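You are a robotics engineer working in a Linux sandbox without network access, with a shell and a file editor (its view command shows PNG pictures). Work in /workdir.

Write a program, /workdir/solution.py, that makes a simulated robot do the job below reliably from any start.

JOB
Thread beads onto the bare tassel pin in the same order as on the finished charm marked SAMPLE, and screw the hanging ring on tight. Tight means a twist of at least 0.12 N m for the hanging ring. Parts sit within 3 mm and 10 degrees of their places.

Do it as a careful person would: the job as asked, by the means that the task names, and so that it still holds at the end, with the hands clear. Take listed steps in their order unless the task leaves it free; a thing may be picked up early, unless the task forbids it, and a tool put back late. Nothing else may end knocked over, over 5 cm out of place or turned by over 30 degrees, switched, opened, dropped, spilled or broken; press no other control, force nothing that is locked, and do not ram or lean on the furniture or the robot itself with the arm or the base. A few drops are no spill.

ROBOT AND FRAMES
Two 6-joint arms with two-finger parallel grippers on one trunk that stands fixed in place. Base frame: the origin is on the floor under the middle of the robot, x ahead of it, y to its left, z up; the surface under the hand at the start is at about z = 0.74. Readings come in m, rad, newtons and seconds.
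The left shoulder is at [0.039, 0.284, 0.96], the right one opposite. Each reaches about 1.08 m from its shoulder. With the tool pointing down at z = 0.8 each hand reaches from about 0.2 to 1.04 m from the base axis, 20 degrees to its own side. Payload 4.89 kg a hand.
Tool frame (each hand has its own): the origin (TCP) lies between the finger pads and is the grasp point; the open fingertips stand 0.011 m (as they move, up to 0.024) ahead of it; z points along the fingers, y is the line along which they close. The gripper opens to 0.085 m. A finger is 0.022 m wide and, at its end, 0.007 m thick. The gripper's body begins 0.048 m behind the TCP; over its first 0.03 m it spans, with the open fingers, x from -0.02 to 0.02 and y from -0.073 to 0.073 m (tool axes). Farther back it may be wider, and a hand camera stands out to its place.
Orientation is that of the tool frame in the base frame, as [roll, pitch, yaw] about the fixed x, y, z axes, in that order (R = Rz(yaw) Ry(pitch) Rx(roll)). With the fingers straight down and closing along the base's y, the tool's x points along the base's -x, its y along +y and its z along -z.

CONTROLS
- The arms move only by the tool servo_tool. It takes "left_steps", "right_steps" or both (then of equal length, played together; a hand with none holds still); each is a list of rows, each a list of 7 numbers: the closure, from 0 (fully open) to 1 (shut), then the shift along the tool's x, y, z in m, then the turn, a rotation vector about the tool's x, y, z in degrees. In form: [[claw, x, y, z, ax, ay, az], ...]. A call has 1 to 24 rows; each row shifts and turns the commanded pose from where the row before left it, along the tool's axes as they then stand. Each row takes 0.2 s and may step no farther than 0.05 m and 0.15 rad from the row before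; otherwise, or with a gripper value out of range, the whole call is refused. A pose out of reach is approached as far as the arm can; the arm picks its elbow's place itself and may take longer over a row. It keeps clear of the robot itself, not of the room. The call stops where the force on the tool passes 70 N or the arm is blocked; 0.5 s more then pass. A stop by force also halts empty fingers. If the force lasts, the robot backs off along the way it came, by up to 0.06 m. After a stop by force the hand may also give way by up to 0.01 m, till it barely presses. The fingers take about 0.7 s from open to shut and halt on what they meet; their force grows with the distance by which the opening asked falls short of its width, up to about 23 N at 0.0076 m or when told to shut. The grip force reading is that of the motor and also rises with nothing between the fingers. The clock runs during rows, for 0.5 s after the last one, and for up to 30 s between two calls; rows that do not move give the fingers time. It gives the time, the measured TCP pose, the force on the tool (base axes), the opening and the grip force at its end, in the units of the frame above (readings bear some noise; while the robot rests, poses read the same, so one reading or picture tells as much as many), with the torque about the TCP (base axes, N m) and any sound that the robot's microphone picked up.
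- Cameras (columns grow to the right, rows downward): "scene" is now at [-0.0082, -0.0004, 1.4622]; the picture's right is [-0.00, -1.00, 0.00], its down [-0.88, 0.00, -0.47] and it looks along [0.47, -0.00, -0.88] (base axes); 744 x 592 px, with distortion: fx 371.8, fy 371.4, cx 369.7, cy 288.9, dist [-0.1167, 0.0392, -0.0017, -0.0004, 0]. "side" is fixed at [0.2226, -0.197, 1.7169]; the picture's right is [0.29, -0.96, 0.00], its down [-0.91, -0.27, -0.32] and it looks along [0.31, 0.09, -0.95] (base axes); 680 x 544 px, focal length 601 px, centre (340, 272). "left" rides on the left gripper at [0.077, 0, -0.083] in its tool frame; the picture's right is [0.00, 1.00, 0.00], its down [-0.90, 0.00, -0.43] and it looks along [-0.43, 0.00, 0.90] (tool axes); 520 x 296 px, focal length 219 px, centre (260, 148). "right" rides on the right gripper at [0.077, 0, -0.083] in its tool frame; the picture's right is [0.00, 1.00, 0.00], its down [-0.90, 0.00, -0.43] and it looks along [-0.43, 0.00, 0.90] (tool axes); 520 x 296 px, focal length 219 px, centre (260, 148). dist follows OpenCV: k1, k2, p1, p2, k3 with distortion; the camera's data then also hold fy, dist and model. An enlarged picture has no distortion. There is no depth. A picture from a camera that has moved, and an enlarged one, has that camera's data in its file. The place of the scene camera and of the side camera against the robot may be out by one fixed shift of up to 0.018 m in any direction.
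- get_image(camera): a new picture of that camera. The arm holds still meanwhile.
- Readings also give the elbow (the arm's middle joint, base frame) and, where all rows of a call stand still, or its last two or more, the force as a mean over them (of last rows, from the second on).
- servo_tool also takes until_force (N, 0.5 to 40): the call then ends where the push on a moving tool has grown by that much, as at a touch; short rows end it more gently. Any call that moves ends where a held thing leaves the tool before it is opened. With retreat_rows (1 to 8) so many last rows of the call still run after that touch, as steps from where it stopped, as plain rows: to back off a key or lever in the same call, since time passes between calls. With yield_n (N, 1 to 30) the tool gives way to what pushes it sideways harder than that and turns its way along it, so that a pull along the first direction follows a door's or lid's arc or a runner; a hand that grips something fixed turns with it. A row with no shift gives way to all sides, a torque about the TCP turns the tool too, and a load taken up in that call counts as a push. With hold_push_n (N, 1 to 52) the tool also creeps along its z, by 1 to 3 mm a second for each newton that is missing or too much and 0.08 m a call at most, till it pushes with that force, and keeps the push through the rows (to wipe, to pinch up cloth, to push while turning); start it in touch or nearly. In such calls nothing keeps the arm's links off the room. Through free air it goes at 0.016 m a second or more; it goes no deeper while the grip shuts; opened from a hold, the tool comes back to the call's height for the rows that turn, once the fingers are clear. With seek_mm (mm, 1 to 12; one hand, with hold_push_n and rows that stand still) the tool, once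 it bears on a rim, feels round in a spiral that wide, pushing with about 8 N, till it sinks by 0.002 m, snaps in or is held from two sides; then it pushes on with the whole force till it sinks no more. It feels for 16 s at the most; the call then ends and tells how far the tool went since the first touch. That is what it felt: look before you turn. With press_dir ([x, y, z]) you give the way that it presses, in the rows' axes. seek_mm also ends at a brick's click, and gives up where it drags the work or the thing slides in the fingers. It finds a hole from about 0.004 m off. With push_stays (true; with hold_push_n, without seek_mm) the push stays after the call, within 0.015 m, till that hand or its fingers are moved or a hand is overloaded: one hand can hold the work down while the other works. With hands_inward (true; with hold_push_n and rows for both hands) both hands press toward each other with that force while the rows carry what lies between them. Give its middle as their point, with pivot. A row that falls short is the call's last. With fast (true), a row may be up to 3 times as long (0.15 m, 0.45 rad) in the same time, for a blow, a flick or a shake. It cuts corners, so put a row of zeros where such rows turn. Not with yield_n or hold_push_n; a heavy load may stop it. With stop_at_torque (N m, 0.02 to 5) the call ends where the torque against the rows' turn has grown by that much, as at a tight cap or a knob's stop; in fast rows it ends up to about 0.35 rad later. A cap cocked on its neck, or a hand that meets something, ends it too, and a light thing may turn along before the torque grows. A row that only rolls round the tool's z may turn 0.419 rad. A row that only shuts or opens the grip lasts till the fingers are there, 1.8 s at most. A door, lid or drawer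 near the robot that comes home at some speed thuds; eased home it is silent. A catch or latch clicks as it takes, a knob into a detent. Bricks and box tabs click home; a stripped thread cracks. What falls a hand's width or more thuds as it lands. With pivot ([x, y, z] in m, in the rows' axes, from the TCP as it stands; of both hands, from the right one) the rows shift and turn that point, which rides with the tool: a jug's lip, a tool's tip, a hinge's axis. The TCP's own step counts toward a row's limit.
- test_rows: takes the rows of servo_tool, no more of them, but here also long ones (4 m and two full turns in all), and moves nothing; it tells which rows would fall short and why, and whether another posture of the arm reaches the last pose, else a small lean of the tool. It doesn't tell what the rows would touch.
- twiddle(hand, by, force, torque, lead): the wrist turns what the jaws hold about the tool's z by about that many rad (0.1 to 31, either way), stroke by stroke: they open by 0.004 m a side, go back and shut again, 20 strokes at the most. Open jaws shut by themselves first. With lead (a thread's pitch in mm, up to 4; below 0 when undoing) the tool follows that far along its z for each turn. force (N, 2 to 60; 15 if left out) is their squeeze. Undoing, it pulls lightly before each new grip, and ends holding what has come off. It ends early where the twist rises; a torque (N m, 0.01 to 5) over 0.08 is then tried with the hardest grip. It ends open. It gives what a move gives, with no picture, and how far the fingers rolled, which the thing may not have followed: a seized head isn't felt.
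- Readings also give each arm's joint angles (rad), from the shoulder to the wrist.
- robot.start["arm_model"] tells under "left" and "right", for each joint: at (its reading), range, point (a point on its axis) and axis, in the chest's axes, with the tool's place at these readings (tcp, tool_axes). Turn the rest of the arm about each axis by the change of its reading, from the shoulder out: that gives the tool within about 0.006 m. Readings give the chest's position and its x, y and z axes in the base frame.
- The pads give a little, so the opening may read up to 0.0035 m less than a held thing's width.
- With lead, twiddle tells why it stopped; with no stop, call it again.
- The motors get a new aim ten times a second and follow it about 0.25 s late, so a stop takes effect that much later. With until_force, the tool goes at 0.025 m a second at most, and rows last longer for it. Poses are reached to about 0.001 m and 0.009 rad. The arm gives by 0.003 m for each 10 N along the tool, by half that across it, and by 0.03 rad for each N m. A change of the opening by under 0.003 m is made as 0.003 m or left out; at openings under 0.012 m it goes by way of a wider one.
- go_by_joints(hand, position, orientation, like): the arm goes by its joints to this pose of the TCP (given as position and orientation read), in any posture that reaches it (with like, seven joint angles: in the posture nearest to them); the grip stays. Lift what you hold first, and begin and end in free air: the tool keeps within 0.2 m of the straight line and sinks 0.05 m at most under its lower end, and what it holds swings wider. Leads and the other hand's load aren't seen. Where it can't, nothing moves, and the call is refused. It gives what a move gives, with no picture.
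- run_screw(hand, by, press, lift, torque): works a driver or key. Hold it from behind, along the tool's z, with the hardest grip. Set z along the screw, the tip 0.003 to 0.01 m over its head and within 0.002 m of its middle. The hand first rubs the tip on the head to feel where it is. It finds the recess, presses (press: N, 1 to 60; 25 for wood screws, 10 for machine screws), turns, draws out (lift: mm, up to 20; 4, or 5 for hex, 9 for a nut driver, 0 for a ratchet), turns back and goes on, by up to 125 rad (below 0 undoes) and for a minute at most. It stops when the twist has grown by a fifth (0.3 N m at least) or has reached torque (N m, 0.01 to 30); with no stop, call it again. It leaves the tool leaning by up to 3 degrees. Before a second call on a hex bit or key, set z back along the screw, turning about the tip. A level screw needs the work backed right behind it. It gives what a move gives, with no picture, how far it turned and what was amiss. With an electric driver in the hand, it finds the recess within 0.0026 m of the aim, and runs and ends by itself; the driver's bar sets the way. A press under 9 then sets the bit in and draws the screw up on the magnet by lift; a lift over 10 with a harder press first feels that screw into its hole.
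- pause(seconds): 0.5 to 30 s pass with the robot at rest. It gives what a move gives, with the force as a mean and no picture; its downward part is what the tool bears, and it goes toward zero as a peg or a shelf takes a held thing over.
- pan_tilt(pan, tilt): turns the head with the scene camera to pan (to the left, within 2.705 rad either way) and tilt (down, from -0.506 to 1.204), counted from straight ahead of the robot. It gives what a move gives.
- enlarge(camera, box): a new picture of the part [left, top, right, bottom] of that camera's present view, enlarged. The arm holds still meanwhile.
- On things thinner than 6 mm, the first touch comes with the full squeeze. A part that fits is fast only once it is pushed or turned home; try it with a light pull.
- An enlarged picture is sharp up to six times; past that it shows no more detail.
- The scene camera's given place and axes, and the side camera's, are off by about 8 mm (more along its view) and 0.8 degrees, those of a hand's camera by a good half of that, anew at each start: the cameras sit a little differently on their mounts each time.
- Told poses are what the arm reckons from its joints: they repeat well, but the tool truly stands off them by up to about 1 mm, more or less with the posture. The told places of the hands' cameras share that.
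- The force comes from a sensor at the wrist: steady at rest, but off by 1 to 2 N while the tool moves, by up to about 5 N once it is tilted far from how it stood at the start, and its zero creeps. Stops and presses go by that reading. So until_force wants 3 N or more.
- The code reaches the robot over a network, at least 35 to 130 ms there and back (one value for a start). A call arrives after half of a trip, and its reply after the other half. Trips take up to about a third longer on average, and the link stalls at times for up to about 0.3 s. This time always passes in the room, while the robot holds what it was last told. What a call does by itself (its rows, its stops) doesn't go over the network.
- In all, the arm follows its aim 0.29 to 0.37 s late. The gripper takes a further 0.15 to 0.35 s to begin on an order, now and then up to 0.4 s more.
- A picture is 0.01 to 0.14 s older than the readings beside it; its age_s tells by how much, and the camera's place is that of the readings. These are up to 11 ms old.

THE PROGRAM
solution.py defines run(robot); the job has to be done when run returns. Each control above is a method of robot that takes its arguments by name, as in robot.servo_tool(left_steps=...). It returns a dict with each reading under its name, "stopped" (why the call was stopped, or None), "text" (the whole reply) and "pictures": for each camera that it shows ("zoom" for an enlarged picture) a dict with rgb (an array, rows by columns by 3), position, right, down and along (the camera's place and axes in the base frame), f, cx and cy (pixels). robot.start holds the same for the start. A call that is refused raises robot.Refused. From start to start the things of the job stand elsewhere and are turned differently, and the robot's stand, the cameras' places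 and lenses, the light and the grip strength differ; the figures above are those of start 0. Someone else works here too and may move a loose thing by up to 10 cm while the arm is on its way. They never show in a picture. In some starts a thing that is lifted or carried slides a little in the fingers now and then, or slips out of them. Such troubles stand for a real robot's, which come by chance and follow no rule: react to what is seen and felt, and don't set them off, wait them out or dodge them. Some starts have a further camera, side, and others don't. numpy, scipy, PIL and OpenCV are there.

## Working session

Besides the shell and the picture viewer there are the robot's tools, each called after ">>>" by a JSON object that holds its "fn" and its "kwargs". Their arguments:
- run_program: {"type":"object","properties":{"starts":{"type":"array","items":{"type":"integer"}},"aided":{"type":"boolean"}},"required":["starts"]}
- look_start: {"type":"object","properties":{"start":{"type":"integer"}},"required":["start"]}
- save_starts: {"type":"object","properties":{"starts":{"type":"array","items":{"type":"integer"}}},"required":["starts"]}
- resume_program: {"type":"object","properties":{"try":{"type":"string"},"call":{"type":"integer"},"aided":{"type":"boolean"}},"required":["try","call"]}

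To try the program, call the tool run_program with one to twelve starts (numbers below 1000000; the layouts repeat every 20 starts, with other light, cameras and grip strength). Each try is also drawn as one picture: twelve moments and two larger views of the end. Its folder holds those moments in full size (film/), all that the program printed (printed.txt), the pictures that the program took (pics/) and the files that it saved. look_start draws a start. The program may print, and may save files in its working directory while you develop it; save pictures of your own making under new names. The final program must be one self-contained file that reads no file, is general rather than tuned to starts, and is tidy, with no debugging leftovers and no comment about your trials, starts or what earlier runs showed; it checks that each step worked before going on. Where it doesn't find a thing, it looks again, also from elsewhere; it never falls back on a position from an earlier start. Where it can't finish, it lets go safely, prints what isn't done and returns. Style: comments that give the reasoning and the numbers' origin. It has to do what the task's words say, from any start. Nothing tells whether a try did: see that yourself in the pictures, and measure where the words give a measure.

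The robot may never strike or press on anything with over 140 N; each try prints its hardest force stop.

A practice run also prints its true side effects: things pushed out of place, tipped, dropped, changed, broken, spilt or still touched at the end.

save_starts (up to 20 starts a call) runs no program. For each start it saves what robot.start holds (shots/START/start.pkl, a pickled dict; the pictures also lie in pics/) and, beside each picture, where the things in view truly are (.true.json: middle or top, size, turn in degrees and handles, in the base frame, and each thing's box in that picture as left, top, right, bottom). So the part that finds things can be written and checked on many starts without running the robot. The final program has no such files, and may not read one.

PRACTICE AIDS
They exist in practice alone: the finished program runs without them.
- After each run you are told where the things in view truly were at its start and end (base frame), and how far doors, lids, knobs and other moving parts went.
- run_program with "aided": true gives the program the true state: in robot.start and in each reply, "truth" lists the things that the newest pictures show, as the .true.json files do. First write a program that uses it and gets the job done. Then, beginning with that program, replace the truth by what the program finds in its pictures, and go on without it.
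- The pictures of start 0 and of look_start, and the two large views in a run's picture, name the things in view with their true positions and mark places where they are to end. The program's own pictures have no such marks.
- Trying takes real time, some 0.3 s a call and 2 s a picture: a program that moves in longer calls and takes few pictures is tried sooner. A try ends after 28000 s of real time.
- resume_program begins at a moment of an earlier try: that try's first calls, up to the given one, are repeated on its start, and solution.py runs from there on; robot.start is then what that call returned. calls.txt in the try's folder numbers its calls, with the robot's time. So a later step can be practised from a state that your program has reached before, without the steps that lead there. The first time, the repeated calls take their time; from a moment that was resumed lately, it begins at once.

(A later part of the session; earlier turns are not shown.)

```bash
cd /workdir && cat dev/parts/30_arm.py dev/parts/40_desk.py
```

```text
# ---------------------------------------------------------------- the arms

# The hand camera as stated: its eye, and its axes right, down and along, in the tool frame.
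CAMERA = np.array([0.077, 0, -0.083]), turn(-25.5 * DEG * Y) @ turn(90 * DEG * Z)
# The fingers fill the lower part of its picture, so it is aimed by a ray 13.5 degrees higher.
GAZE = turn(-12 * DEG * Y) @ Z


def fingertip(gap):
    """How far the fingertips stand ahead of the TCP. The fingers swing on 57.5 mm links,
    which gives the stated 11 mm when open and 24 mm when shut."""
    return np.sqrt(0.0575 ** 2 - (gap / 2 - 0.0057) ** 2) - 0.033


def balls(rods):
    """Balls that fill rods, each given as (end, end, radius) in mm."""
    filled = []
    for a, b, radius in rods:
        count = 1 + int(np.ceil(length(np.subtract(b, a)) / max(1.2 * radius, 4)))
        filled.append((np.linspace(a, b, count) * MM, np.full(count, radius * MM)))
    return join(*filled)


def hand_shape(gap):
    """The gripper with its camera as balls in the tool frame. The sizes are the stated ones,
    filled out from pictures of one hand taken by the other."""
    inner, tip = gap / 2 / MM, fingertip(gap) / MM
    finger = [((-11, y, tip), (11, y, tip), 0) for y in (inner, inner + 7.5)]
    finger += [((x, inner + 4, tip - 4), (x, inner + 4, tip - 36), 4) for x in (-7, 7)]
    finger += [((0, inner + 8, tip - 15), (0, inner + 8, tip - 35), 7),
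               ((0, inner + 22, tip - 46), (0, 58, -68), 13)]
    finger += [((x, inner + 14, tip - 50), (x, 22, -55), 7) for x in (-13, 13)]
    body = [((x, -32, -58), (x, 32, -58), 10) for x in (-10, 10)]
    body += [((0, -24, -82), (0, 24, -82), 24), ((0, 0, -118), (0, 0, -160), 42),
             ((-43, 0, -102), (-43, 0, -102), 28),      # the box behind the palm
             ((82, 0, -100), (45, 0, -118), 22)]        # the camera and its bracket
    points, radii = balls(finger)
    body = [(a, b, radius + 4) for a, b, radius in body]    # the body is known less well
    return join((points, radii), (points * (1, -1, 1), radii), balls(body))


def leanings():
    """Orientations of a tool that points down or leans by up to 60 degrees, turned every way."""
    around = np.arange(0, 360, 30) * DEG
    tilt, yaw, spin = grid(np.arange(0, 61, 12) * DEG, around, around)
    R = turn(tilt[:, None] * heading(yaw)) @ turn((spin + tilt)[:, None] * Z) @ turn(np.pi * Y)
    return R[(tilt > 0) | (yaw == 0)]


class Arm:
    """One arm: its kinematics, its way through the room, and its moves.

    A posture is (swing, lift, elbow, pitch, bend, roll): the six joints, except that the
    pitch of the wrist is counted from the level and the bend from the arm's plane."""

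    # Link lengths and offsets, from arm_model.
    UPPER, FORE, SIDE, WRIST, TOOL = 0.425, 0.392, 0.134, 0.100, 0.242
    # Joint ranges, narrowed to keep off the stretched and the folded elbow and the flat wrist.
    LOW = np.array([-2.0, -1.2, 0.22, -1.2, -1.15, -3.0])
    HIGH = np.array([2.0, 1.9, 2.62, 1.65, 1.15, 3.0])

    def __init__(self, robot, name):
        self.robot, self.name = robot, name
        self.inward = 1 if name == "right" else -1
        self.shoulder = np.array([0.06, -0.42 * self.inward, 0.96])
        self.opening = OPEN     # what the fingers were last told
        self.held = None        # the thing between them, in the tool frame
        self.grip = None        # how that thing was taken
        self.mount = CAMERA     # the camera's eye and axes in the tool frame
        self.note(robot.start)

    def note(self, reply):
        self.p = np.array(reply[self.name + "_position"])
        self.R = Rotation.from_euler("xyz", reply[self.name + "_orientation"]).as_matrix()
        self.gap = reply[self.name + "_finger_gap"]
        self.force = np.array(reply[self.name + "_contact_force"])
        self.torque = np.array(reply[self.name + "_torque"])

    @property
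    def pose(self):
        return self.p, self.R

    def posture(self, p, R):
        """Inverse kinematics, elbow up as at the start. NaN where the pose is out of reach."""
        x, z = R[..., 0], R[..., 2]
        centre = p - self.TOOL * z - self.shoulder
        with np.errstate(invalid="ignore"):
            yaw = bearing(centre) - self.inward * np.arcsin(self.SIDE / length(centre[..., :2]))
            out, side = heading(yaw), heading(yaw + np.pi / 2)
            ahead = unit(np.cross(z, side))
            wrist = centre - self.WRIST * ahead
            far, high = dot(wrist, out), wrist[..., 2]
            elbow = np.arccos((far ** 2 + high ** 2 - self.UPPER ** 2 - self.FORE ** 2)
                              / (2 * self.UPPER * self.FORE))
            lift = np.arctan2(far, high) - np.arctan2(self.FORE * np.sin(elbow),
                                                      self.UPPER + self.FORE * np.cos(elbow))
            return np.stack([yaw, lift, elbow, np.arctan2(ahead[..., 2], dot(ahead, out)),
                             np.arcsin(dot(z, side)),
                             np.arctan2(dot(np.cross(x, ahead), z), -dot(x, ahead))], -1)

    def skeleton(self, q):
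        """Forward kinematics: the TCP's pose, and the links as rods (end, end, radius)."""
        out, side = heading(q[..., 0]), heading(q[..., 0] + np.pi / 2)
        lift, elbow, pitch, bend, roll = (q[..., i, None] for i in range(1, 6))
        joint = self.shoulder + self.UPPER * (np.sin(lift) * out + np.cos(lift) * Z)
        wrist = joint + self.FORE * (np.sin(lift + elbow) * out + np.cos(lift + elbow) * Z)
        ahead = np.cos(pitch) * out + np.sin(pitch) * Z
        z = np.cos(bend) * np.cross(side, ahead) + np.sin(bend) * side
        x = np.sin(roll) * np.cross(ahead, z) - np.cos(roll) * ahead
        offset = self.inward * self.SIDE * side
        centre = wrist + offset + self.WRIST * ahead
        links = [(self.shoulder + offset, joint + offset, 0.065), (joint + offset, joint, 0.065),
                 (joint, wrist, 0.043), (wrist - 0.15 * offset, wrist + offset, 0.043),
                 (wrist + offset, centre, 0.043), (centre - 0.02 * z, centre + 0.07 * z, 0.045)]
        return centre + self.TOOL * z, np.stack([x, np.cross(z, x), z], -1), links

    def blocks(self, q=None):
        """This arm as an obstacle to the other: in a posture, or else as it stands."""
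        p, R, links = self.skeleton(self.posture(*self.pose) if q is None else q)
        return [Block.rod(*link) for link in links] + [
            Block(p, R, (-0.06, -0.075, -0.17), (0.095, 0.075, 0.025))]

    def room(self, blocks, p, R, gap=None, load=None, spare=0.04):
        """For each pose, the least distance of the arm, the hand and a load from the blocks. It is
        -1 where the arm folds too near to itself, or has less than spare rad left in a joint."""
        q = self.posture(p, R)
        able = ((q > self.LOW + spare) & (q < self.HIGH - spare)).all(-1)
        room = np.full(able.shape, -1.0)
        if not able.any():
            return room
        p, R, links = self.skeleton(q[able])
        points, radii = hand_shape(self.gap if gap is None else gap)
        if load:
            points, radii = join((points, radii), load.balls())
        hand = p[:, None] + points @ R.swapaxes(1, 2)
        share = np.linspace(0, 1, 13)[:, None]
        limbs = np.concatenate([a[:, None] + share * (b - a)[:, None] for a, b, _ in links], 1)
        thick = np.repeat([radius for _, _, radius in links], len(share))
        least = (nearest(blocks, np.concatenate([hand, limbs], 1)) - np.r_[radii, thick]).min(1)
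        # The controller stops the hand about 5 cm short of the arm's own long links.
        bulk, own = radii > 0.015, slice(0, 3 * len(share))
        fold = length(hand[:, bulk, None] - limbs[:, None, own]) - radii[bulk, None] - thick[own]
        room[able] = np.where(fold.min((1, 2)) > 0.034 + spare / 10, least, -1)
        return room

    def travel(self, p, R):
        """How far the joints have to turn from here to each pose; the small ones count less."""
        change = self.posture(p, R) - self.posture(*self.pose)
        return length(change * (1, 1, 1, 0.5, 0.5, 0.3))

    def raised(self, p, R, height):
        """The pose lifted to a height, and drawn toward the shoulder if reach demands it."""
        inward = unit((self.shoulder - p) * (1, 1, 0))
        for pull in np.arange(0, 0.3, 0.02):
            top = np.array([p[0], p[1], max(p[2], height)]) + pull * inward
            if self.posture(top, R)[2] > self.LOW[2] + 0.02:
                break
        return top, R

    def route(self, blocks, goal):
        """A clear path to a pose, or None: up, across by the joints and down, as low as will do.
        It keeps MARGIN off everything, except close to ends that are themselves tighter. Failing
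        that, the roomiest path above the stands serves if it keeps 1 cm, or what its ends have."""
        room = partial(self.room, blocks, load=self.held, spare=0)
        ends = np.clip(room(*map(np.array, zip(self.pose, goal))), -0.02, MARGIN)
        if ends[1] < 0:
            return None
        best, least = None, np.inf
        for height in np.r_[0, DESK + np.arange(0.1, 0.66, 0.05)]:
            up, down = self.raised(*self.pose, height), self.raised(*goal, height)
            a, b = self.posture(*up), self.posture(*down)
            if np.isnan(a + b).any():
                continue
            across = self.skeleton(np.linspace(a, b, 2 + int(length(b - a) / 0.015)))[:2]
            p, R = join(line(self.pose, up), across, line(down, goal))
            free, need = room(p, R), (ends - 2 * MM + 0.15 * length((p[:, None] - p[[0, -1]])[..., :2])).min(1)
            lack = (np.minimum(need, MARGIN) - free).max()
            if lack < 0:
                return p, R
            if lack < least and height > DESK + 0.32 and free.min() > min(need.min(), 0.01):
                best, least = (p, R), lack
        return best

    @staticmethod
    def waypoints(path, step, spin):
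        """A path thinned to evenly spaced poses at most about step and spin apart."""
        p, R = path
        effort = np.maximum(length(np.diff(p, axis=0)) / step, angle(R[:-1].swapaxes(1, 2) @ R[1:]) / spin)
        total = np.r_[0, np.cumsum(effort + 1e-9)]
        marks = np.linspace(0, total[-1], 1 + int(np.ceil(total[-1])))[1:]
        places = np.stack([np.interp(marks, total, axis) for axis in p.T], 1)
        return list(zip(places, Slerp(total, Rotation.from_matrix(R))(marks).as_matrix()))

    def rows(self, poses):
        """The rows that lead from the present pose through these."""
        rows = []
        for (p, R), (q, S) in zip([self.pose] + poses, poses):
            spin = Rotation.from_matrix(R.T @ S).as_rotvec(degrees=True)
            rows.append(np.r_[1 - self.opening / OPEN, (q - p) @ R, spin].tolist())
        return rows

    def able(self, path):
        """The robot's own word on whether the arm can follow a path."""
        p, R = path
        keep = np.linspace(0, len(p) - 1, 21).round().astype(int)[1:]
        reply = self.robot.test_rows(**{self.name + "_steps": self.rows(list(zip(p[keep], R[keep])))})
        return self.name + " hand would fall short" not in reply

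    def play(self, rows, **options):
        """Run rows. Tells whether a touch or a twist that was asked for ended them."""
        reply = self.robot.servo_tool(**{self.name + "_steps": rows}, **options)
        self.note(reply)
        why = reply["stopped"] or ""
        if why and "asked" not in why:
            raise Trouble(f"the {self.name} arm was stopped: {why}")
        return bool(why)

    def follow(self, path, step=0.04, spin=0.13, **options):
        """Go along a path, step and spin a row. Tells whether a touch ended the move."""
        poses = self.waypoints(path, step, spin)
        for first in range(0, len(poses), 24):
            part = poses[first:first + 24]
            if self.play(self.rows(part), **options):
                return True
            if length(self.p - part[-1][0]) > 0.006:
                raise Trouble(f"the {self.name} arm fell short")
        return False

    def straight(self, p, R=None, **options):
        return self.follow(line(self.pose, (p, self.R if R is None else R)), **options)

    def fingers(self, opening):
        """Open or shut, and wait until the fingers are there."""
        if abs(self.gap - opening) > 1.5 * MM:
            self.opening = opening
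            self.play(self.rows([self.pose]))

    def view(self, point, zoom):
        """A new picture, enlarged round a point."""
        eye, axes = self.p + self.R @ self.mount[0], self.R @ self.mount[1]
        told = self.robot.start["pictures"][self.name]
        whole = np.array(told["rgb"].shape[1::-1])
        size = np.floor(whole / zoom)
        corner = np.clip(View(told, eye, axes).project(point) - size / 2, 0, whole - size).round()
        reply = self.robot.enlarge(camera=self.name, box=np.r_[corner, corner + size].astype(int).tolist())
        return View(reply["pictures"]["zoom"], eye, axes)

    def close_up(self, point):
        """A picture that spans about 7 cm from top to bottom at a point."""
        return self.view(point, np.clip(length(self.p + self.R @ self.mount[0] - point) / 0.05, 1, 6))

    def sees(self, points):
        """Whether points in the tool frame are in the camera's field, clear of the hand and its load."""
        inner, tip = self.gap / 2, fingertip(self.gap)
        parts = [((-0.02, -0.075, -0.1), (0.02, 0.075, -0.02))]
        parts += [((-0.011, y, -0.02), (0.011, y + 0.015, tip)) for y in (inner, -inner - 0.015)]
        blocks = [Block(np.zeros(3), np.eye(3), *part) for part in parts] + (self.held.blocks() if self.held else [])
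        view = View(self.robot.start["pictures"][self.name], *self.mount)
        return view.inside(view.project(points), 10) & in_sight(blocks, view.eye, points)

    def calibrate(self):
        """Find how the camera truly sits, from where it sees the open finger pads. The stated
        mount is off by several mm, more than a bead's hole allows. Tells whether that worked."""
        def views(zoom, *aims):
            return [self.view(self.p + self.R @ aim, zoom).within(self.p, self.R) for aim in aims]

        self.mount, t, R = CAMERA, np.zeros(3), np.eye(3)
        pads = [(0.011, side * OPEN / 2, 0) for side in (-1, 1)]
        for seen, step, spans in ((views(1, np.zeros(3)), 1.5, (12, 12, 21)), (views(2.5, *pads), 0.4, (2, 2, 4))):
            t = search(seen, pad_outline, t, R, lattice(step * MM, *(CAMERA[1] * spans * MM).T))
            t, R, score = fit(seen, pad_outline, t, R, [0.01] * 6, (3, 2, 2, 1.5))
        if score > 0.65:    # a right fit matches 0.85 or better
            self.mount = R.T @ (CAMERA[0] - t), R.T @ CAMERA[1]
        return score > 0.65

    def vantages(self, blocks, target, distance, toward):
        """Poses that aim the camera at a point from a distance. The cost grows with the way there
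        and with the angle to the direction toward. Gives (cost, arm, pose, eye) for each."""
        R = leanings() @ swing(GAZE, Z)
        eye = target - distance * R @ GAZE
        p = eye - R @ self.mount[0]
        good = self.room(blocks, p, R, load=self.held) > MARGIN
        cost = 3 * length(R @ GAZE + unit(toward)) + self.travel(p, R)
        return [(cost[i], self, (p[i], R[i]), eye[i]) for i in np.flatnonzero(good)]


# ---------------------------------------------------------------- the workplace

# A stand's boxes in mm, from its middle on the desk with x toward the back wall: base, top
# plate and the tassel's red head. These are fitted to close pictures.
STAND = np.array([[(-31.5, -44.5, 0), (31.5, 44.5, 12)], [(-19, -40, 88), (19, 40, 105)],
                  [(-11, -11, 105), (11, 11, 111.5)]]) * MM
TABS = np.array([(-12, -67, 0), (12, 67, 1.5)]) * MM    # the brass strip that screws it down
SCREWS = np.array([(-4, -61, 0), (4, 61, 4)]) * MM      # the heads of its screws
POSTS = np.array([(-10, -36, 0), (10, 36, 88)]) * MM    # two posts with the tassel between
LABEL = np.array([(-56, -42, 0), (-31, 42, 28)]) * MM   # the card SAMPLE
BOARD = np.array([(-95, -95, 0), (95, 95, 6)]) * MM     # the grey bead board
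FOOT, TIP = 0.1115, 0.237                               # where the bare pin begins and ends

# The room round the pin's stand, in m and in its frame, measured in the scene pictures:
# back wall, right wall, window sill, window frame, the stationery, and the poster.
ROOM = np.array([[(0.26, -2, 0.045), (1, 2, 2)], [(-2, -1, 0.045), (1, -0.52, 2)],
                 [(0.205, 0.05, 0.14), (1, 2, 0.2)], [(0.225, 0.07, 0.2), (1, 2, 2)],
                 [(-0.24, 0.335, 0), (1, 2, 0.05)], [(0.1, 0.48, 0), (1, 2, 0.32)]])
FREE = np.array([(-0.24, -0.52), (0.26, 0.335)])        # the desk's free top, where things lie

DESK_TOP = Block(DESK * Z, np.eye(3), (-3, -3, -1), (3, 3, 0))
# The robot's own platform and the pole of its head.
TRUNK = [Block(np.zeros(3), np.eye(3), (-0.14, -0.57, 0), (0.17, 0.57, 0.80), 0.01),
         Block.rod(np.array([-0.04, 0, 0.8]), np.array([-0.04, 0, 1.5]), 0.09)]


def stand_blocks(t, R):
    return [Block(t, R, low, high, 1 * MM) for low, high in (*STAND, POSTS)]
```

```bash
cd /workdir && cat dev/parts/45_find.py dev/parts/50_scene.py
```

```text
# ---------------------------------------------------------------- finding things in pictures

# How far a fit may move what stands flat on the desk: shifts in m, turns in rad.
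LEVEL = (0.01, 0.01, 1e-5, 1e-5, 1e-5, 0.1)
# Log ratios red/green and blue/green, as measured in pictures.
TASSEL, GREY = (0.8, -0.15), (0.0, 0.0)


def hunt(views, probes, places, yaws, count):
    """The count most likely poses of a fixture, by colour alone. Each probe is a shade, a
    point of the fixture, and +1 if the shade belongs there or -1 if it doesn't."""
    turns = turn(yaws[:, None] * Z)
    score = np.zeros((len(yaws), len(places)))
    for view in views:
        colour = tint(cv2.blur(view.rgb, (3, 3)))[..., :2]
        likeness = {shade: cv2.blur(np.exp(-np.square(length(colour - np.float32(shade)) / 0.25)), (5, 5))
                    for shade, _, _ in probes}
        shown = view.inside(view.project(places), -40)
        for shade, point, sign in probes if shown.any() else ():
            uv = view.project(places[shown] + (turns @ point)[:, None])
            score[:, shown] += sign * pick(likeness[shade], uv) * view.inside(uv)
    poses = []
    for _ in range(count):
        yaw, place = np.unravel_index(score.argmax(), score.shape)
        poses.append((places[place], turns[yaw]))
        score[:, length(places - places[place]) < 0.03] = -np.inf
    return poses


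def settle(view, outline, t, R, within, yaw=9):
    """Fit what stands flat on the desk, from a guess so many m and degrees off."""
    shifts = lattice(2.5 * length(t - view.eye) / view.f, within * X, within * Y)
    turns = turn(np.outer(np.arange(-yaw, yaw + 1, 3) * DEG, Z)) @ R
    guesses = [(search([view], outline, t, S, shifts), S) for S in turns]
    t, R = max(guesses, key=lambda pose: match([view], outline, *pose))
    return fit([view], outline, t, R, LEVEL, (3, 2, 2, 1.5))


def pad_outline(_eye):
    """The open finger pads in the tool frame: the light strip along the side that faces the
    camera, and the rim of the gripping face. Sizes in mm, fitted to close pictures."""
    edges = [[(x, y, -7), (x, y, -36)] for x, y in ((11, 0.3), (11, 1.9), (11, 7), (-11, 0.3))]
    edges += [[(11, 2.7, z), (11, 6.2, z)] for z in (-2.6, -37)] * 4    # short, so they count more
    edges += [[(-6, 0.3, 0.7), (6, 0.3, 0.7)], [(-9, 0.3, -37), (9, 0.3, -37)]]
    edges = np.array(edges) * MM + (0, OPEN / 2, fingertip(OPEN))
    return segments(np.r_[edges, edges * (1, -1, 1)], 1 * MM)


def stand_outline(eye):
    """The edges of a stand and its two tabs that its own boxes don't hide."""
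    edges = [edge for low, high in STAND for edge in box_edges(low, high, eye)]
    (_, _, _), (x, y, z) = TABS
    for side in (-1, 1):
        corners = np.array([(x, STAND[0, 1, 1], z), (x, y, z), (-x, y, z), (-x, STAND[0, 1, 1], z)]) * (1, side, 1)
        edges += list(zip(corners, corners[1:]))
    points, tangents = segments(edges, 4 * MM)
    probes = points[:, None] + unit(eye - points)[:, None] * np.arange(0.003, 0.16, 0.006)[:, None]
    hidden = nearest([Block(np.zeros(3), np.eye(3), low, high) for low, high in STAND], probes).min(1) == 0
    return points[~hidden], tangents[~hidden]


def board_outline(_eye):
    corners = BOARD[1] * [(1, 1, 1), (1, -1, 1), (-1, -1, 1), (-1, 1, 1), (1, 1, 1)]
    return segments(list(zip(corners, corners[1:])), 8 * MM)


# A stand shows the red tassel along its middle, and no red round that.
STAND_PROBES = [(TASSEL, height * Z + shift, -0.25 if shift.any() else 1)
                for height in (0.03, 0.045, 0.06, 0.075, FOOT) for shift in 0.022 * np.array([0 * X, X, -X, Y, -Y])]
# The board is grey just inside each edge and not outside.
BOARD_PROBES = [(GREY, turn(side * DEG * Z) @ (BOARD[1, 0] - 0.008 * sign, along, 0), sign)
                for side in range(0, 360, 90) for along in (-0.07, 0.07) for sign in (-1, 1)]


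def spots(view):
    """Places on the desk where something bead-sized differs from its surroundings, the clearest
    first. Asking that it differ in ten of twelve directions rules out the wood's grain and the
    board's edges and corners. The faintest bead, the black disc in glare, differs by 0.09."""
    cell = 2 * MM
    x, y = np.meshgrid(np.arange(0.1, 1.25, cell), np.arange(-0.9, 0.9, cell))
    places = np.dstack([x, y, np.full_like(x, DESK + 0.01)])
    shown = view.inside(view.project(places), 0)
    left, top, wide, high = cv2.boundingRect(shown.astype(np.uint8))
    if min(wide, high) < 10:
        return []
    places, shown = (array[top:top + high, left:left + wide] for array in (places, shown))
    colour = cv2.medianBlur(pick(tint(cv2.blur(view.rgb, (2, 2))), view.project(places)), 5)
    cells = np.dstack(np.meshgrid(range(wide), range(high)))
    around = 0.023 / cell * heading(np.arange(12) * 30 * DEG)[:, :2]
    contrast = np.sort([length(colour - pick(colour, cells + step)) for step in around], 0)[2]
    contrast = cv2.GaussianBlur(cv2.erode(contrast * shown, np.ones((3, 3))), (0, 0), 2)
    peak = (contrast > 0.07) & (contrast == cv2.dilate(contrast, np.ones((13, 13))))
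    return places[peak][np.argsort(-contrast[peak])]


def ground_light(view):
    return np.median(tint(view.rgb[::4, ::4])[..., 2])


def thing_tint(view, thing):
    """The tint of a thing's darker third, since glare can bleach a whole flat face."""
    rim = silhouette(thing.kind.cloud, (view.eye - thing.t) @ thing.R, 32)[0] @ thing.R.T
    points = thing.t + np.multiply.outer(np.arange(0.4, 0.96, 0.05), rim).reshape(-1, 3)
    pixels = tint(pick(view.rgb, view.project(points)))
    darker = pixels[np.argsort(pixels[:, 2])[len(pixels) // 20:len(pixels) * 7 // 20]]
    return np.median(darker, 0) - ground_light(view) * Z


def evidence(view, outline, t, R):
    """Clear edges count for a pose and missing ones against it. A mean would favour poses
    that show little but their silhouette."""
    return (view.agreement(*view.trace(outline, t, R)[1:]) - 0.3).sum()


def resting_turns(kind):
    """The orientations in which a thing may rest: upright, lying, leaning on the board's edge,
    or, for a round bead, on its shoulder."""
    def turned(R, step, end):
        return turn(np.outer(range(0, end, step), DEG * Z)) @ R

    if kind is RING:    # it lies on its cap's rim and its loop's end
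        return turned(np.eye(3), 15, 180), turned(turn(104 * DEG * Y) @ turn(90 * DEG * Z), 10, 360)
    tipped = [(90, 15, 180), (20, 45, 360)] + [(58, 20, 360)] * kind.round
    return [[np.eye(3)]] + [turned(turn(tilt * DEG * Y), step, end) for tilt, step, end in tipped]


def locate(view, kind, place, floor):
    """The best pose for a thing of this kind with its middle near a place, and its match."""
    def worth(pose):
        return evidence(view, kind.outline, *pose[:2]) + 3 * (pose[1][2, 2] > 0.99)     # most stand upright

    def guess(R):
        leaning = 0.9 < R[2, 2] < 0.99
        height = (DESK if leaning else floor) - (kind.cloud @ R.T)[:, 2].min()
        middle = Thing(kind, np.zeros(3), R).middle
        return search([view], kind.outline, view.at_height(view.project(place), height + middle[2]) - middle, R, shifts), R

    shifts = lattice(3 * length(place - view.eye) / view.f, kind.width / 2 * X, kind.width / 2 * Y)
    fits = []
    for turns in resting_turns(kind):
        for t, R in sorted(map(guess, turns), key=worth)[-2:]:
            tilt = 1e-3 if R[2, 2] > 0.99 else 0.1
            fits.append(fit([view], kind.outline, t, R, (0.003, 0.003, 0.0005, tilt, tilt, 0.2), (5, 3, 2, 1.5, 1.5)))
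    t, R, score = max(fits, key=worth)
    return Thing(kind, t, R), score


def identify(view, place, floor, kinds=(*KINDS, RING)):
    """The thing near a place in a close picture, by shape and colour together, or None.
    True fits are worth 0.5 to 0.95; fits to the wood's grain stay under 0.35."""
    patch = tint(pick(view.rgb, view.project(place + lattice(2 * MM, 0.01 * X, 0.01 * Y))))
    best, most = None, 0.42
    for kind in kinds:
        patch[:, 2] = kind.colour[2]
        if np.percentile(kind.unlike(patch), 10) < 1.5:     # enough of its hue to be worth a fit
            thing, score = locate(view, kind, place, floor)
            miss = kind.unlike(thing_tint(view, thing))
            if miss < 2.5 and score - 0.2 * miss > most:
                best, most = thing, score - 0.2 * miss
    return best


def find_held(view, held, gap, way):
    """Where a thing sits between the pads, and its match; all in the tool frame. The pads centre
    it, but it may have turned about the line of closing and slid along them. One picture tells
    too little of the distance, so it has to be told which way it can have slid."""
    def outline(eye):
        points, tangents = held.kind.outline(eye)
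        keep = np.abs(points @ held.R[1]) < gap / 2 - 0.8 * MM     # the pads hide its sides
        return points[keep], tangents[keep]

    def worth(guess):
        """Most of the time nothing has moved."""
        return (evidence(view, outline, *guess[:2]) - 0.3 * length(guess[0] - t) / MM
                - 0.1 * angle(R.T @ guess[1]) / DEG)

    way = unit(way * (1, 0, 1))
    frame = np.stack([np.cross(Y, way), Y, way], 1)
    view, t, R = view.within(np.zeros(3), frame), held.t * (1, 0, 1) @ frame, frame.T @ held.R
    shifts = lattice(0.4 * MM, 0.4 * MM * Y, 10 * MM * Z)
    guesses = [(search([view], outline, t, S, shifts), S) for S in turn(np.outer(range(-48, 49, 4), DEG * Y)) @ R]
    fits = [fit([view], outline, *guess, (1e-5, 0.0005, 0.002, 0.05, 0.05, 0.05), (3, 2, 1.5, 1.5))
            for guess in sorted(guesses, key=worth)[-3:] + [(t, R)]]
    t, R, score = max(fits, key=worth)
    return Thing(held.kind, frame @ t, frame @ R), score


def rod_outline(low, high, eye):
    """Both sides of the 3 mm pin, between two heights counted from its tip."""
    side = 1.5 * MM * unit(np.cross(Z, eye))
    return segments([(sign * side + low * Z, sign * side + high * Z) for sign in (-1, 1)], 0.6 * MM)


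def pin_outline(bare, eye):
    """The top of the pin: so much bare rod, which ends in a cone 3 mm long."""
    cone = np.vstack([circle(0.6 * MM, 0, 16)[0], circle(1.5 * MM, -3 * MM, 16)[0]])
    points, tangents = silhouette(cone, eye, 24)
    keep = points[:, :2] @ unit(eye[:2]) < 0.3 * MM     # the near side lies against the rod
    return join((points[keep], tangents[keep]), rod_outline(-min(bare, 0.012), -3 * MM, eye))


def find_tip(view, guess, bare, within):
    """The pin's tip near a guess, and its match. Its height is known, its lean is not. Brass on
    wood makes a faint cone, so it also counts that the rod's sides go no farther."""
    outline, upright = partial(pin_outline, bare), np.eye(3)
    shifts = lattice(1.5 * length(guess - view.eye) / view.f, within * X, within * Y)
    beyond = matches([view], partial(rod_outline, 0, 0.007), guess, upright, shifts)
    worth = matches([view], outline, guess, upright, shifts) - 0.7 * np.maximum(beyond, 0)
    t = guess + shifts[np.argmax(worth - 0.25 * (length(shifts) / within) ** 2)]
    t, _, score = fit([view], outline, t, upright, (0.0005, 0.0005, 1e-5, 0.02, 0.02, 1e-5), (2, 1.5, 1.5))
    return t, score


def flank_outline(kind, eye):
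    """The lower part of a bead's silhouette, which the bead above it leaves free."""
    points, tangents = silhouette(kind.cloud, eye, 64)
    keep = points[:, 2] < 0.3 * kind.height
    return points[keep], tangents[keep]


def read_stack(view, foot):
    """The beads on a pin from the bottom up, in a picture from the side. Each is the kind whose
    flanks and colour fit best on top of those before it. The ring or the bare pin ends it."""
    stack, light = [], ground_light(view)
    facing = bearing(view.eye - foot)
    shifts = lattice(0.4 * MM, 2 * MM * heading(facing + np.pi / 2), 2 * MM * Z)
    front = heading(facing + np.arange(-50, 51, 10) * DEG)
    while foot[2] < DESK + TIP - 0.012:    # the last 8 mm are for the ring
        options = []
        for kind in KINDS:
            outline = partial(flank_outline, kind)
            t = search([view], outline, foot + kind.height / 2 * Z, np.eye(3), shifts)
            skin = t + 0.48 * kind.width * front + np.outer((-0.2, 0, 0.2), kind.height * Z)[:, None]
            colour = np.median(tint(pick(view.rgb, view.project(skin))), (0, 1)) - light * Z
            options.append((match([view], outline, t, np.eye(3)) - 0.2 * kind.unlike(colour), kind, t))
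        worth, kind, t = max(options, key=lambda option: option[0])
        if worth < max(0.2, matches([view], partial(rod_outline, 0.002, 0.009), foot, np.eye(3), shifts).max()):
            break
        stack.append(kind)
        # The height is reckoned from the beads' sizes, so that errors don't add up.
        foot = np.r_[t[:2], foot[2] + kind.height]
    return stack


# ---------------------------------------------------------------- looking round

class Scene:
    """What is known of the workplace, and the looks and free moves that find it out."""

    PARK = np.array([0, -0.45, 1.35, 0.2, 0, 0])    # a posture high up and drawn back, facing the desk

    def __init__(self, robot):
        self.arms = [Arm(robot, name) for name in ("left", "right")]
        self.ground = [DESK_TOP]    # what things lie on, which the fingertips may come close to
        self.walls = list(TRUNK)
        self.stands, self.tabs = [], []
        self.charms = []            # what stands on them: the sample, then the pin with its beads
        self.things = []            # loose beads and the ring
        self.lost = None            # where one of them last went missing; at first, the pin
        self.pin = self.sample = self.board = None      # poses
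        self.cells = self.unseen = None                 # places on the free desk; which are to search

    @property
    def fixtures(self):
        return self.walls + self.stands + self.charms

    def obstacles(self, but=None):
        """Everything that stands on the ground."""
        return self.fixtures + [block for thing in self.things if thing is not but for block in thing.blocks()]

    def floor(self, place):
        """The height of the ground at a place."""
        on_board = self.board and (np.abs((place - self.board[0]) @ self.board[1])[:2] < BOARD[1, :2]).all()
        return DESK + (BOARD[1, 2] if on_board else 0)

    def other(self, arm):
        return self.arms[arm is self.arms[0]]

    def move(self, arm, pose):
        """Take an arm to a pose through free air. Tells whether there was a way."""
        path = arm.route(self.ground + self.obstacles() + self.other(arm).blocks(), pose)
        if path is None or not arm.able(path):
            return False
        arm.follow(path)
        return True

    def parked(self, arm):
        return length(arm.p - arm.skeleton(self.PARK)[0]) < 0.01

    def park(self, arm, change=0):
        if np.any(change) or not self.parked(arm):
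            if not self.move(arm, arm.skeleton(self.PARK + change)[:2]):
                raise Trouble(f"the {arm.name} arm has no clear way back")

    def go(self, arm, pose):
        """The same as move, after the other arm has made room."""
        self.park(self.other(arm))
        return self.move(arm, pose)

    def look(self, target, distance, toward):
        """Bring a hand's camera to see a point, and give that arm; None if neither can."""
        blocks = self.ground + self.obstacles()
        options = [option for arm in self.arms
                   for option in arm.vantages(blocks + self.other(arm).blocks(self.PARK), target, distance, toward)]
        options.sort(key=lambda option: option[0] + 0.5 * self.parked(option[1]))
        clear = (option for option in options if in_sight(self.stands + self.charms, option[3], target))
        return next((arm for _, arm, pose, _ in islice(clear, 12) if self.go(arm, pose)), None)

    def explore(self):
        """Calibrate the cameras and find the stands from high up, where nothing is in the way.
        What fails is tried again with the arms swung and the hands tipped."""
        views, stands = [], []
        for swung, tipped in ((0, 0), (0, 0.4), (0.4, 0.3), (-0.4, 0.3), (0, -0.3)):
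            for arm in self.arms:
                self.park(arm, np.array([swung, 0, 0, tipped, 0, 0]))
            for arm in self.arms:
                if arm.mount is not CAMERA or arm.calibrate():
                    halves = CAMERA[0] + GAZE + np.outer((-0.58, 0.58), Y)
                    views += [arm.view(arm.p + arm.R @ half, 2) for half in halves]
            if len(stands) < 2:
                self.add_stands(views, stands)
            if len(stands) == 2 and all(arm.mount is not CAMERA for arm in self.arms):
                self.set_stands(*(pose for _, pose in sorted(stands, key=lambda stand: stand[0])))
                return views
        raise Trouble("the stands were not found, or a camera could not be calibrated")

    def add_stands(self, views, stands):
        """Follow up red tassels by close-ups, till there are two stands: (card's lightness, pose)."""
        x, y = grid(np.arange(0.25, 1.15, 0.004), np.arange(-0.8, 0.8, 0.004))
        for t, R in hunt(views, STAND_PROBES, np.c_[x, y, np.full_like(x, DESK)], np.zeros(1), 8):
            for arm in self.arms:
                if len(stands) == 2 or any(length(t - pose[0]) < 0.08 for _, pose in stands):
                    break
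                view = arm.view(t + 0.06 * Z, 6)
                place, S, score = settle(view, stand_outline, t, R, 0.02, 90)
                if score > 0.42:    # stands match 0.4 to 0.7, other things under 0.35
                    S = S if dot(S[:, 0], place) > 0 else S @ turn(np.pi * Z)
                    card = place + (LABEL.mean(0) * (1, 1, 0.7) + lattice(2 * MM, 0.008 * X, 0.035 * Y)) @ S.T
                    light = np.percentile(tint(pick(view.rgb, view.project(card)))[:, 2], 80)
                    stands.append((light - ground_light(view), (place, S)))

    def set_stands(self, pin, sample):
        """Note the stands, and with them the room. The sample's is the one with the white card."""
        self.pin, self.sample, self.lost = pin, sample, pin[0]
        self.walls = TRUNK + [Block(*pin, low, high, 5 * MM) for low, high in ROOM]
        self.stands = stand_blocks(*pin) + stand_blocks(*sample) + [Block(*sample, *LABEL)]
        self.charms = [Block.rod(sample[0] + FOOT * Z, sample[0] + 0.255 * Z, 0.014),
                       Block.rod(pin[0] + FOOT * Z, pin[0] + TIP * Z, 2 * MM)]
        self.tabs = [Block(*pose, *box, 1 * MM) for pose in (pin, sample) for box in (TABS, SCREWS)]
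        # A bead may roll up to a wall, so the fingertips may come as close to its foot as to the desk.
        self.ground = [DESK_TOP] + self.tabs + [Block(*pin, low - Z, high) for low, high in ROOM[:2]]
        x, y = grid(*(np.arange(low + 0.012, high - 0.012, 0.01) for low, high in FREE.T))
        cells = pin[0] + np.c_[x, y, np.full_like(x, 0.01)] @ pin[1].T
        self.cells = cells[self.open_ground(cells)]
        self.unseen = np.ones(len(self.cells), bool)

    def open_ground(self, places):
        """Whether a loose thing could lie at these places."""
        flat = ((places - self.pin[0]) @ self.pin[1])[..., :2]
        inside = ((flat > FREE[0] + 0.005) & (flat < FREE[1] - 0.005)).all(-1)
        return inside & (nearest(self.stands + self.tabs, places - 0.008 * Z) > 0.004)

    def fronts(self, stand):
        """Look at what is on a stand, from the front and then from either side: the arm each time."""
        for side in (0, -0.7, 0.7, -1.5, 1.5):
            arm = self.look(stand[0] + stand[1] @ (-0.03, 0, 0.18), 0.3, stand[1] @ (-1, side, 0.7))
            if arm:
                yield arm

    def refit(self, arm, stand):
        """A stand's pose as an arm sees it from close by, or None."""
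        t, R, score = settle(arm.view(stand[0] + 0.06 * Z, 2.5), stand_outline, *stand, 0.01)
        return (t, R) if score > 0.35 else None

    def find_board(self, views):
        """Find the bead board, since what lies on it stands higher and its edge is in the way."""
        while True:
            t, R = hunt(views, BOARD_PROBES, self.cells[::2] - 0.01 * Z, np.arange(0, 90, 6) * DEG, 1)[0]
            arm = self.look(t, 0.42, Z)
            if arm:
                t, R, score = settle(arm.view(t, 1.8), board_outline, t, R, 0.02)
                if score > 0.55:
                    self.board = t, R
                    self.ground.append(Block(t, R, *BOARD + [(-MM, -MM, 0), (MM, MM, 0)]))
                    self.forget(self.pin[0])
                    self.scan(arm, t, 1.8)
                    return
            if not self.unseen.any():
                return
            views = views + self.search(Z)

    def scan(self, arm, target, zoom):
        """Bring the list of loose things up to date from a picture, with a close-up of each change."""
        view = arm.view(target, zoom)

        def shows(places):
            """Seen from more than 45 degrees aside, a bead no longer makes a compact spot."""
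            return (view.inside(view.project(places), 12) & (unit(view.eye - places)[..., 2] > 0.7)
                    & in_sight(self.fixtures, view.eye, places) & arm.sees((places - arm.p) @ arm.R))

        def spot(thing):
            return view.at_height(view.project(thing.middle), DESK + 0.01)

        places = [place for place in spots(view) if self.open_ground(place) and shows(place)]
        for thing in list(self.things):
            if shows(thing.middle) and all(length(place - spot(thing)) > 0.012 for place in places):
                self.examine(arm, thing.middle)
        for place in places:
            if all(length(place - spot(thing)) > 0.016 for thing in self.things):
                self.examine(arm, place)
        self.unseen &= ~shows(self.cells)
        return view

    def examine(self, arm, place):
        """Note what a close-up shows at a place, and give it. A thing found well off that place
        is believed only if it is found again."""
        for _ in range(2):
            self.remove(place)
            view = arm.close_up(place)
            thing = identify(view, place, self.floor(place))
            if thing is None or length(view.project(thing.middle) - view.project(place)) < 30:  # 7 mm
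                break
            place = thing.middle
        if thing:
            self.remove(thing.middle)
            self.things.append(thing)
        return thing

    def remove(self, place):
        self.things = [thing for thing in self.things if length((thing.middle - place)[:2]) > 0.012]

    def doubt(self, place):
        """Something went missing near a place, so the search starts over from there."""
        self.lost, self.unseen[:] = place * (1, 1, 0) + DESK * Z, True

    def forget(self, place):
        """Look at everything afresh, starting near a place."""
        self.things = []
        self.doubt(place)

    def search(self, toward):
        """Scan the part of the desk with the most unseen ground, the more so near a loss."""
        cells = self.cells[self.unseen]
        some = cells[::1 + len(cells) // 300]
        gain = (length(some[:, None] - cells) < 0.14).sum(1) / (1 + (length(some - self.lost) / 0.15) ** 2)
        target = some[gain.argmax()]
        self.unseen &= length(self.cells - target) > 0.03
        arm = self.look(target, 0.42, toward)
        return [self.scan(arm, target, 2)] if arm else []

    def find(self, kind):
        """The things of a kind. If none is known, the desk is searched from above, and then
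        all over again from other sides."""
        for x, y in ((0, 0), (-0.5, 0), (0, -0.5), (0, 0.5)):
            while self.unseen.any() and not any(thing.kind is kind for thing in self.things):
                self.search(self.pin[1] @ (x, y, 1))
            found = [thing for thing in self.things if thing.kind is kind]
            if found:
                return found
            self.forget(self.lost)
        raise Hopeless(f"no {kind.name} was found on the desk")
```

```bash
cd /workdir && cat dev/parts/60_grips.py
```

```text
# ---------------------------------------------------------------- choosing a grip

APPROACH = 0.045    # the fingers stop this far before a thing for a last look
TOUCH = 4           # N that count as a touch; the moving sensor is off by up to 2 N


@dataclass(eq=False)
class Grip:
    """A way to take a thing."""
    thing: Thing
    arm: Arm
    p: np.ndarray
    R: np.ndarray
    way: np.ndarray     # the direction from which the hand comes
    width: float        # of the thing where the pads meet it
    opening: float      # of the fingers before that
    hold: float         # how far inside the pads' edges they meet it
    cost: float

    def before(self, distance=APPROACH):
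        return self.p + distance * self.way, self.R

    def like(self, other):
        return (self.arm is other.arm and length(self.before()[0] - other.before()[0]) < 0.018
                and angle(self.R.T @ other.R) < 22 * DEG)


def pinches(thing):
    """Where fingers that close level can take a thing: a point, the width there, the best yaw
    of the line of closing, and by how many degrees that may be off. A second entry is no good
    for the pin, but will do to move the thing."""
    kind, (_, flat, axis) = thing.kind, thing.R.T
    upright, along, across = abs(axis[2]) > 0.99, bearing(axis), bearing(axis) + np.pi / 2
    if kind is RING and upright:    # by the cap, with the loop's flat along the pads
        return [(thing.t, kind.width, bearing(flat), 15)]
    if kind is RING:                # by the loop's rim, or by the cap with the pads clear of the loop
        return [(thing.t + kind.RISE * axis, kind.SPAN, across, 5), (thing.t - 2 * MM * axis, kind.width, across, 5)]
    if abs(axis[2]) > 0.9:
        return [(thing.t, kind.width, across, 90 if upright else 15)]
    if kind.round:
        return [(thing.t, kind.width, across, 5), (thing.t, (kind.width + kind.height) / 2, along, 75)]
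    return [(thing.t, kind.width, across, 5), (thing.t, kind.height, along, 5)]


def placings(point, width, opening, yaw, pitch, ground):
    """Tool poses for closing on a point, and how far that lies inside the pads' edges.

    The tool may lean about the line of closing. It goes as deep as the ground lets it, which
    for a leaning tool and a flat bead leaves just the pads' lower corner."""
    y = heading(yaw)
    z = turn(pitch[:, None] * y) @ -Z
    R = np.stack([np.cross(y, z), y, z], -1)
    aside, depth = grid(np.array([0, -3, 3, -6, 6, -8, 8]) * MM, np.array([8, 6, 4.9, 4.2, 3.4, 3, 2.5, 2]) * MM)
    p = point - np.c_[aside, 0 * aside, fingertip(width) - depth] @ R.swapaxes(1, 2)
    out = np.array([width, opening, opening + 15 * MM]) / 2
    tips = np.stack(grid(np.linspace(-0.011, 0.011, 9), np.r_[out, -out], [fingertip(width)]), -1) @ R.swapaxes(1, 2)
    clear = np.stack([nearest(ground, p[:, [i]] + tips).min(1) for i in range(len(depth))], 1) > 0.9 * MM
    hold = clear * (np.minimum(depth, 0.011 - np.abs(aside)) - 0.01 * np.abs(aside))
    best, some = hold.argmax(1), clear.any(1)
    return p[np.arange(len(p)), best][some], R[some], hold.max(1)[some]


def grips(scene, arm, thing, step, spread):
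    """The grips that an arm can make on a thing, every step degrees, with the fingers opened by
    spread more than its width. The hand comes along its fingers, or from straight above if that
    leaves more room.

    Each term of their cost is about 1 where it starts to matter: little room, a lean, a slight
    hold, a camera that would see the thing edge-on and so misjudge where it is over the pin,
    and a long way."""
    obstacles = scene.obstacles(but=thing)
    for point, width, best, slack in pinches(thing):
        off, pitch = grid(np.arange(0, 360, step), np.arange(-60, 61, step * 2 / 3) * DEG)
        keep = np.abs((off + 90) % 180 - 90) <= slack
        p, R, hold = placings(point, width, width + spread, best + off[keep] * DEG, pitch[keep], scene.ground)
        along, above = (np.min([arm.room(obstacles, p + distance * way, R, width + spread)
                                for distance in np.linspace(0, APPROACH, 4)], 0) for way in (-R[..., 2], Z))
        upward = (along < 0.012) & (above > along)
        room, way = np.where(upward, above, along), np.where(upward[:, None], Z, -R[..., 2])
        able = (room > 2 * MM) & (arm.room(scene.ground, p, R, width) > 0.5 * MM)
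        lean = np.arccos(np.clip(-R[:, 2, 2], -1, 1))
        sight = np.arccos(np.abs(unit(p + R @ CAMERA[0] - thing.t) @ thing.R[:, 2]))
        cost = (np.maximum(0.012 - room, 0) / 0.004 + lean / (20 * DEG) + np.maximum(0.004 - hold, 0) / 0.002
                + np.maximum(sight - 55 * DEG, 0) / (10 * DEG) + 0.4 * arm.travel(p, R) + 0.4 * scene.parked(arm))
        for i in np.flatnonzero(able):
            yield Grip(thing, arm, p[i], R[i], way[i], width, width + spread, hold[i], cost[i])


def pushes(scene, arm, thing):
    """The ways in which an arm's shut fingers can slide a thing by 5 cm over free ground, as
    (cost, arm, pose, shift). The room that the thing gains counts against their cost."""
    obstacles, floor, R = scene.obstacles(but=thing), scene.floor(thing.t), leanings()
    edges = [block for block in scene.ground if block.centre[2] > floor]
    points, radii = thing.balls()
    tips = np.stack(grid((-0.011, 0.011), (-0.0075, 0.0075), [fingertip(0)]), -1) @ R.swapaxes(1, 2)
    for way in heading(np.arange(0, 360, 15) * DEG):
        shift = 0.05 * way
        free = (nearest(obstacles + edges, points + np.linspace(0, shift, 6)[:, None]) - radii).min(1)
        if free.min() < min(free[0], 0) - 2 * MM or not scene.open_ground(thing.middle + shift):
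            continue
        # The tips start 4 mm behind the thing; 7 mm up, they clear the board and meet the flattest bead.
        behind = ((thing.middle - points) @ way + radii).max() + 4 * MM + ((tips - tips.mean(1)[:, None]) @ way).max(1)
        p = thing.middle - tips.mean(1) - behind[:, None] * way
        p[:, 2] = floor + 7 * MM - tips[..., 2].min(1)
        room = np.min([arm.room(obstacles, p + step, R, 0) for step in (APPROACH * Z, 0, shift / 2, shift)], 0)
        cost = np.maximum(0.012 - room, 0) / 0.004 + 4 * length(R[..., 2] + Z) - min(free[-1], 0.05) / 0.01
        for i in np.flatnonzero((room > 2 * MM) & (arm.room(scene.ground, p, R, 0) > 0.5 * MM)):
            yield cost[i], arm, (p[i], R[i]), shift


def in_hand(thing, p, R):
    """A thing in the frame of a tool pose. A bead may go on either way up, so the end that
    faces the camera is called its top."""
    t, S = (thing.t - p) @ R, R.T @ thing.R
    if thing.kind is not RING and dot(S[:, 2], CAMERA[0] - t) < 0:
        S = S @ turn(np.pi * X)
    return Thing(thing.kind, t, S)


def all_round(R):
    """An orientation turned about the vertical, clockwise in steps of 15 degrees."""
    return turn(np.outer(np.arange(0, 360, 15) * DEG, -Z)) @ R


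def uprights(held):
    """The tool orientations that hold a thing upright."""
    return all_round(turn(np.pi * Y) @ swing(held.R[:, 2], -Z))
```

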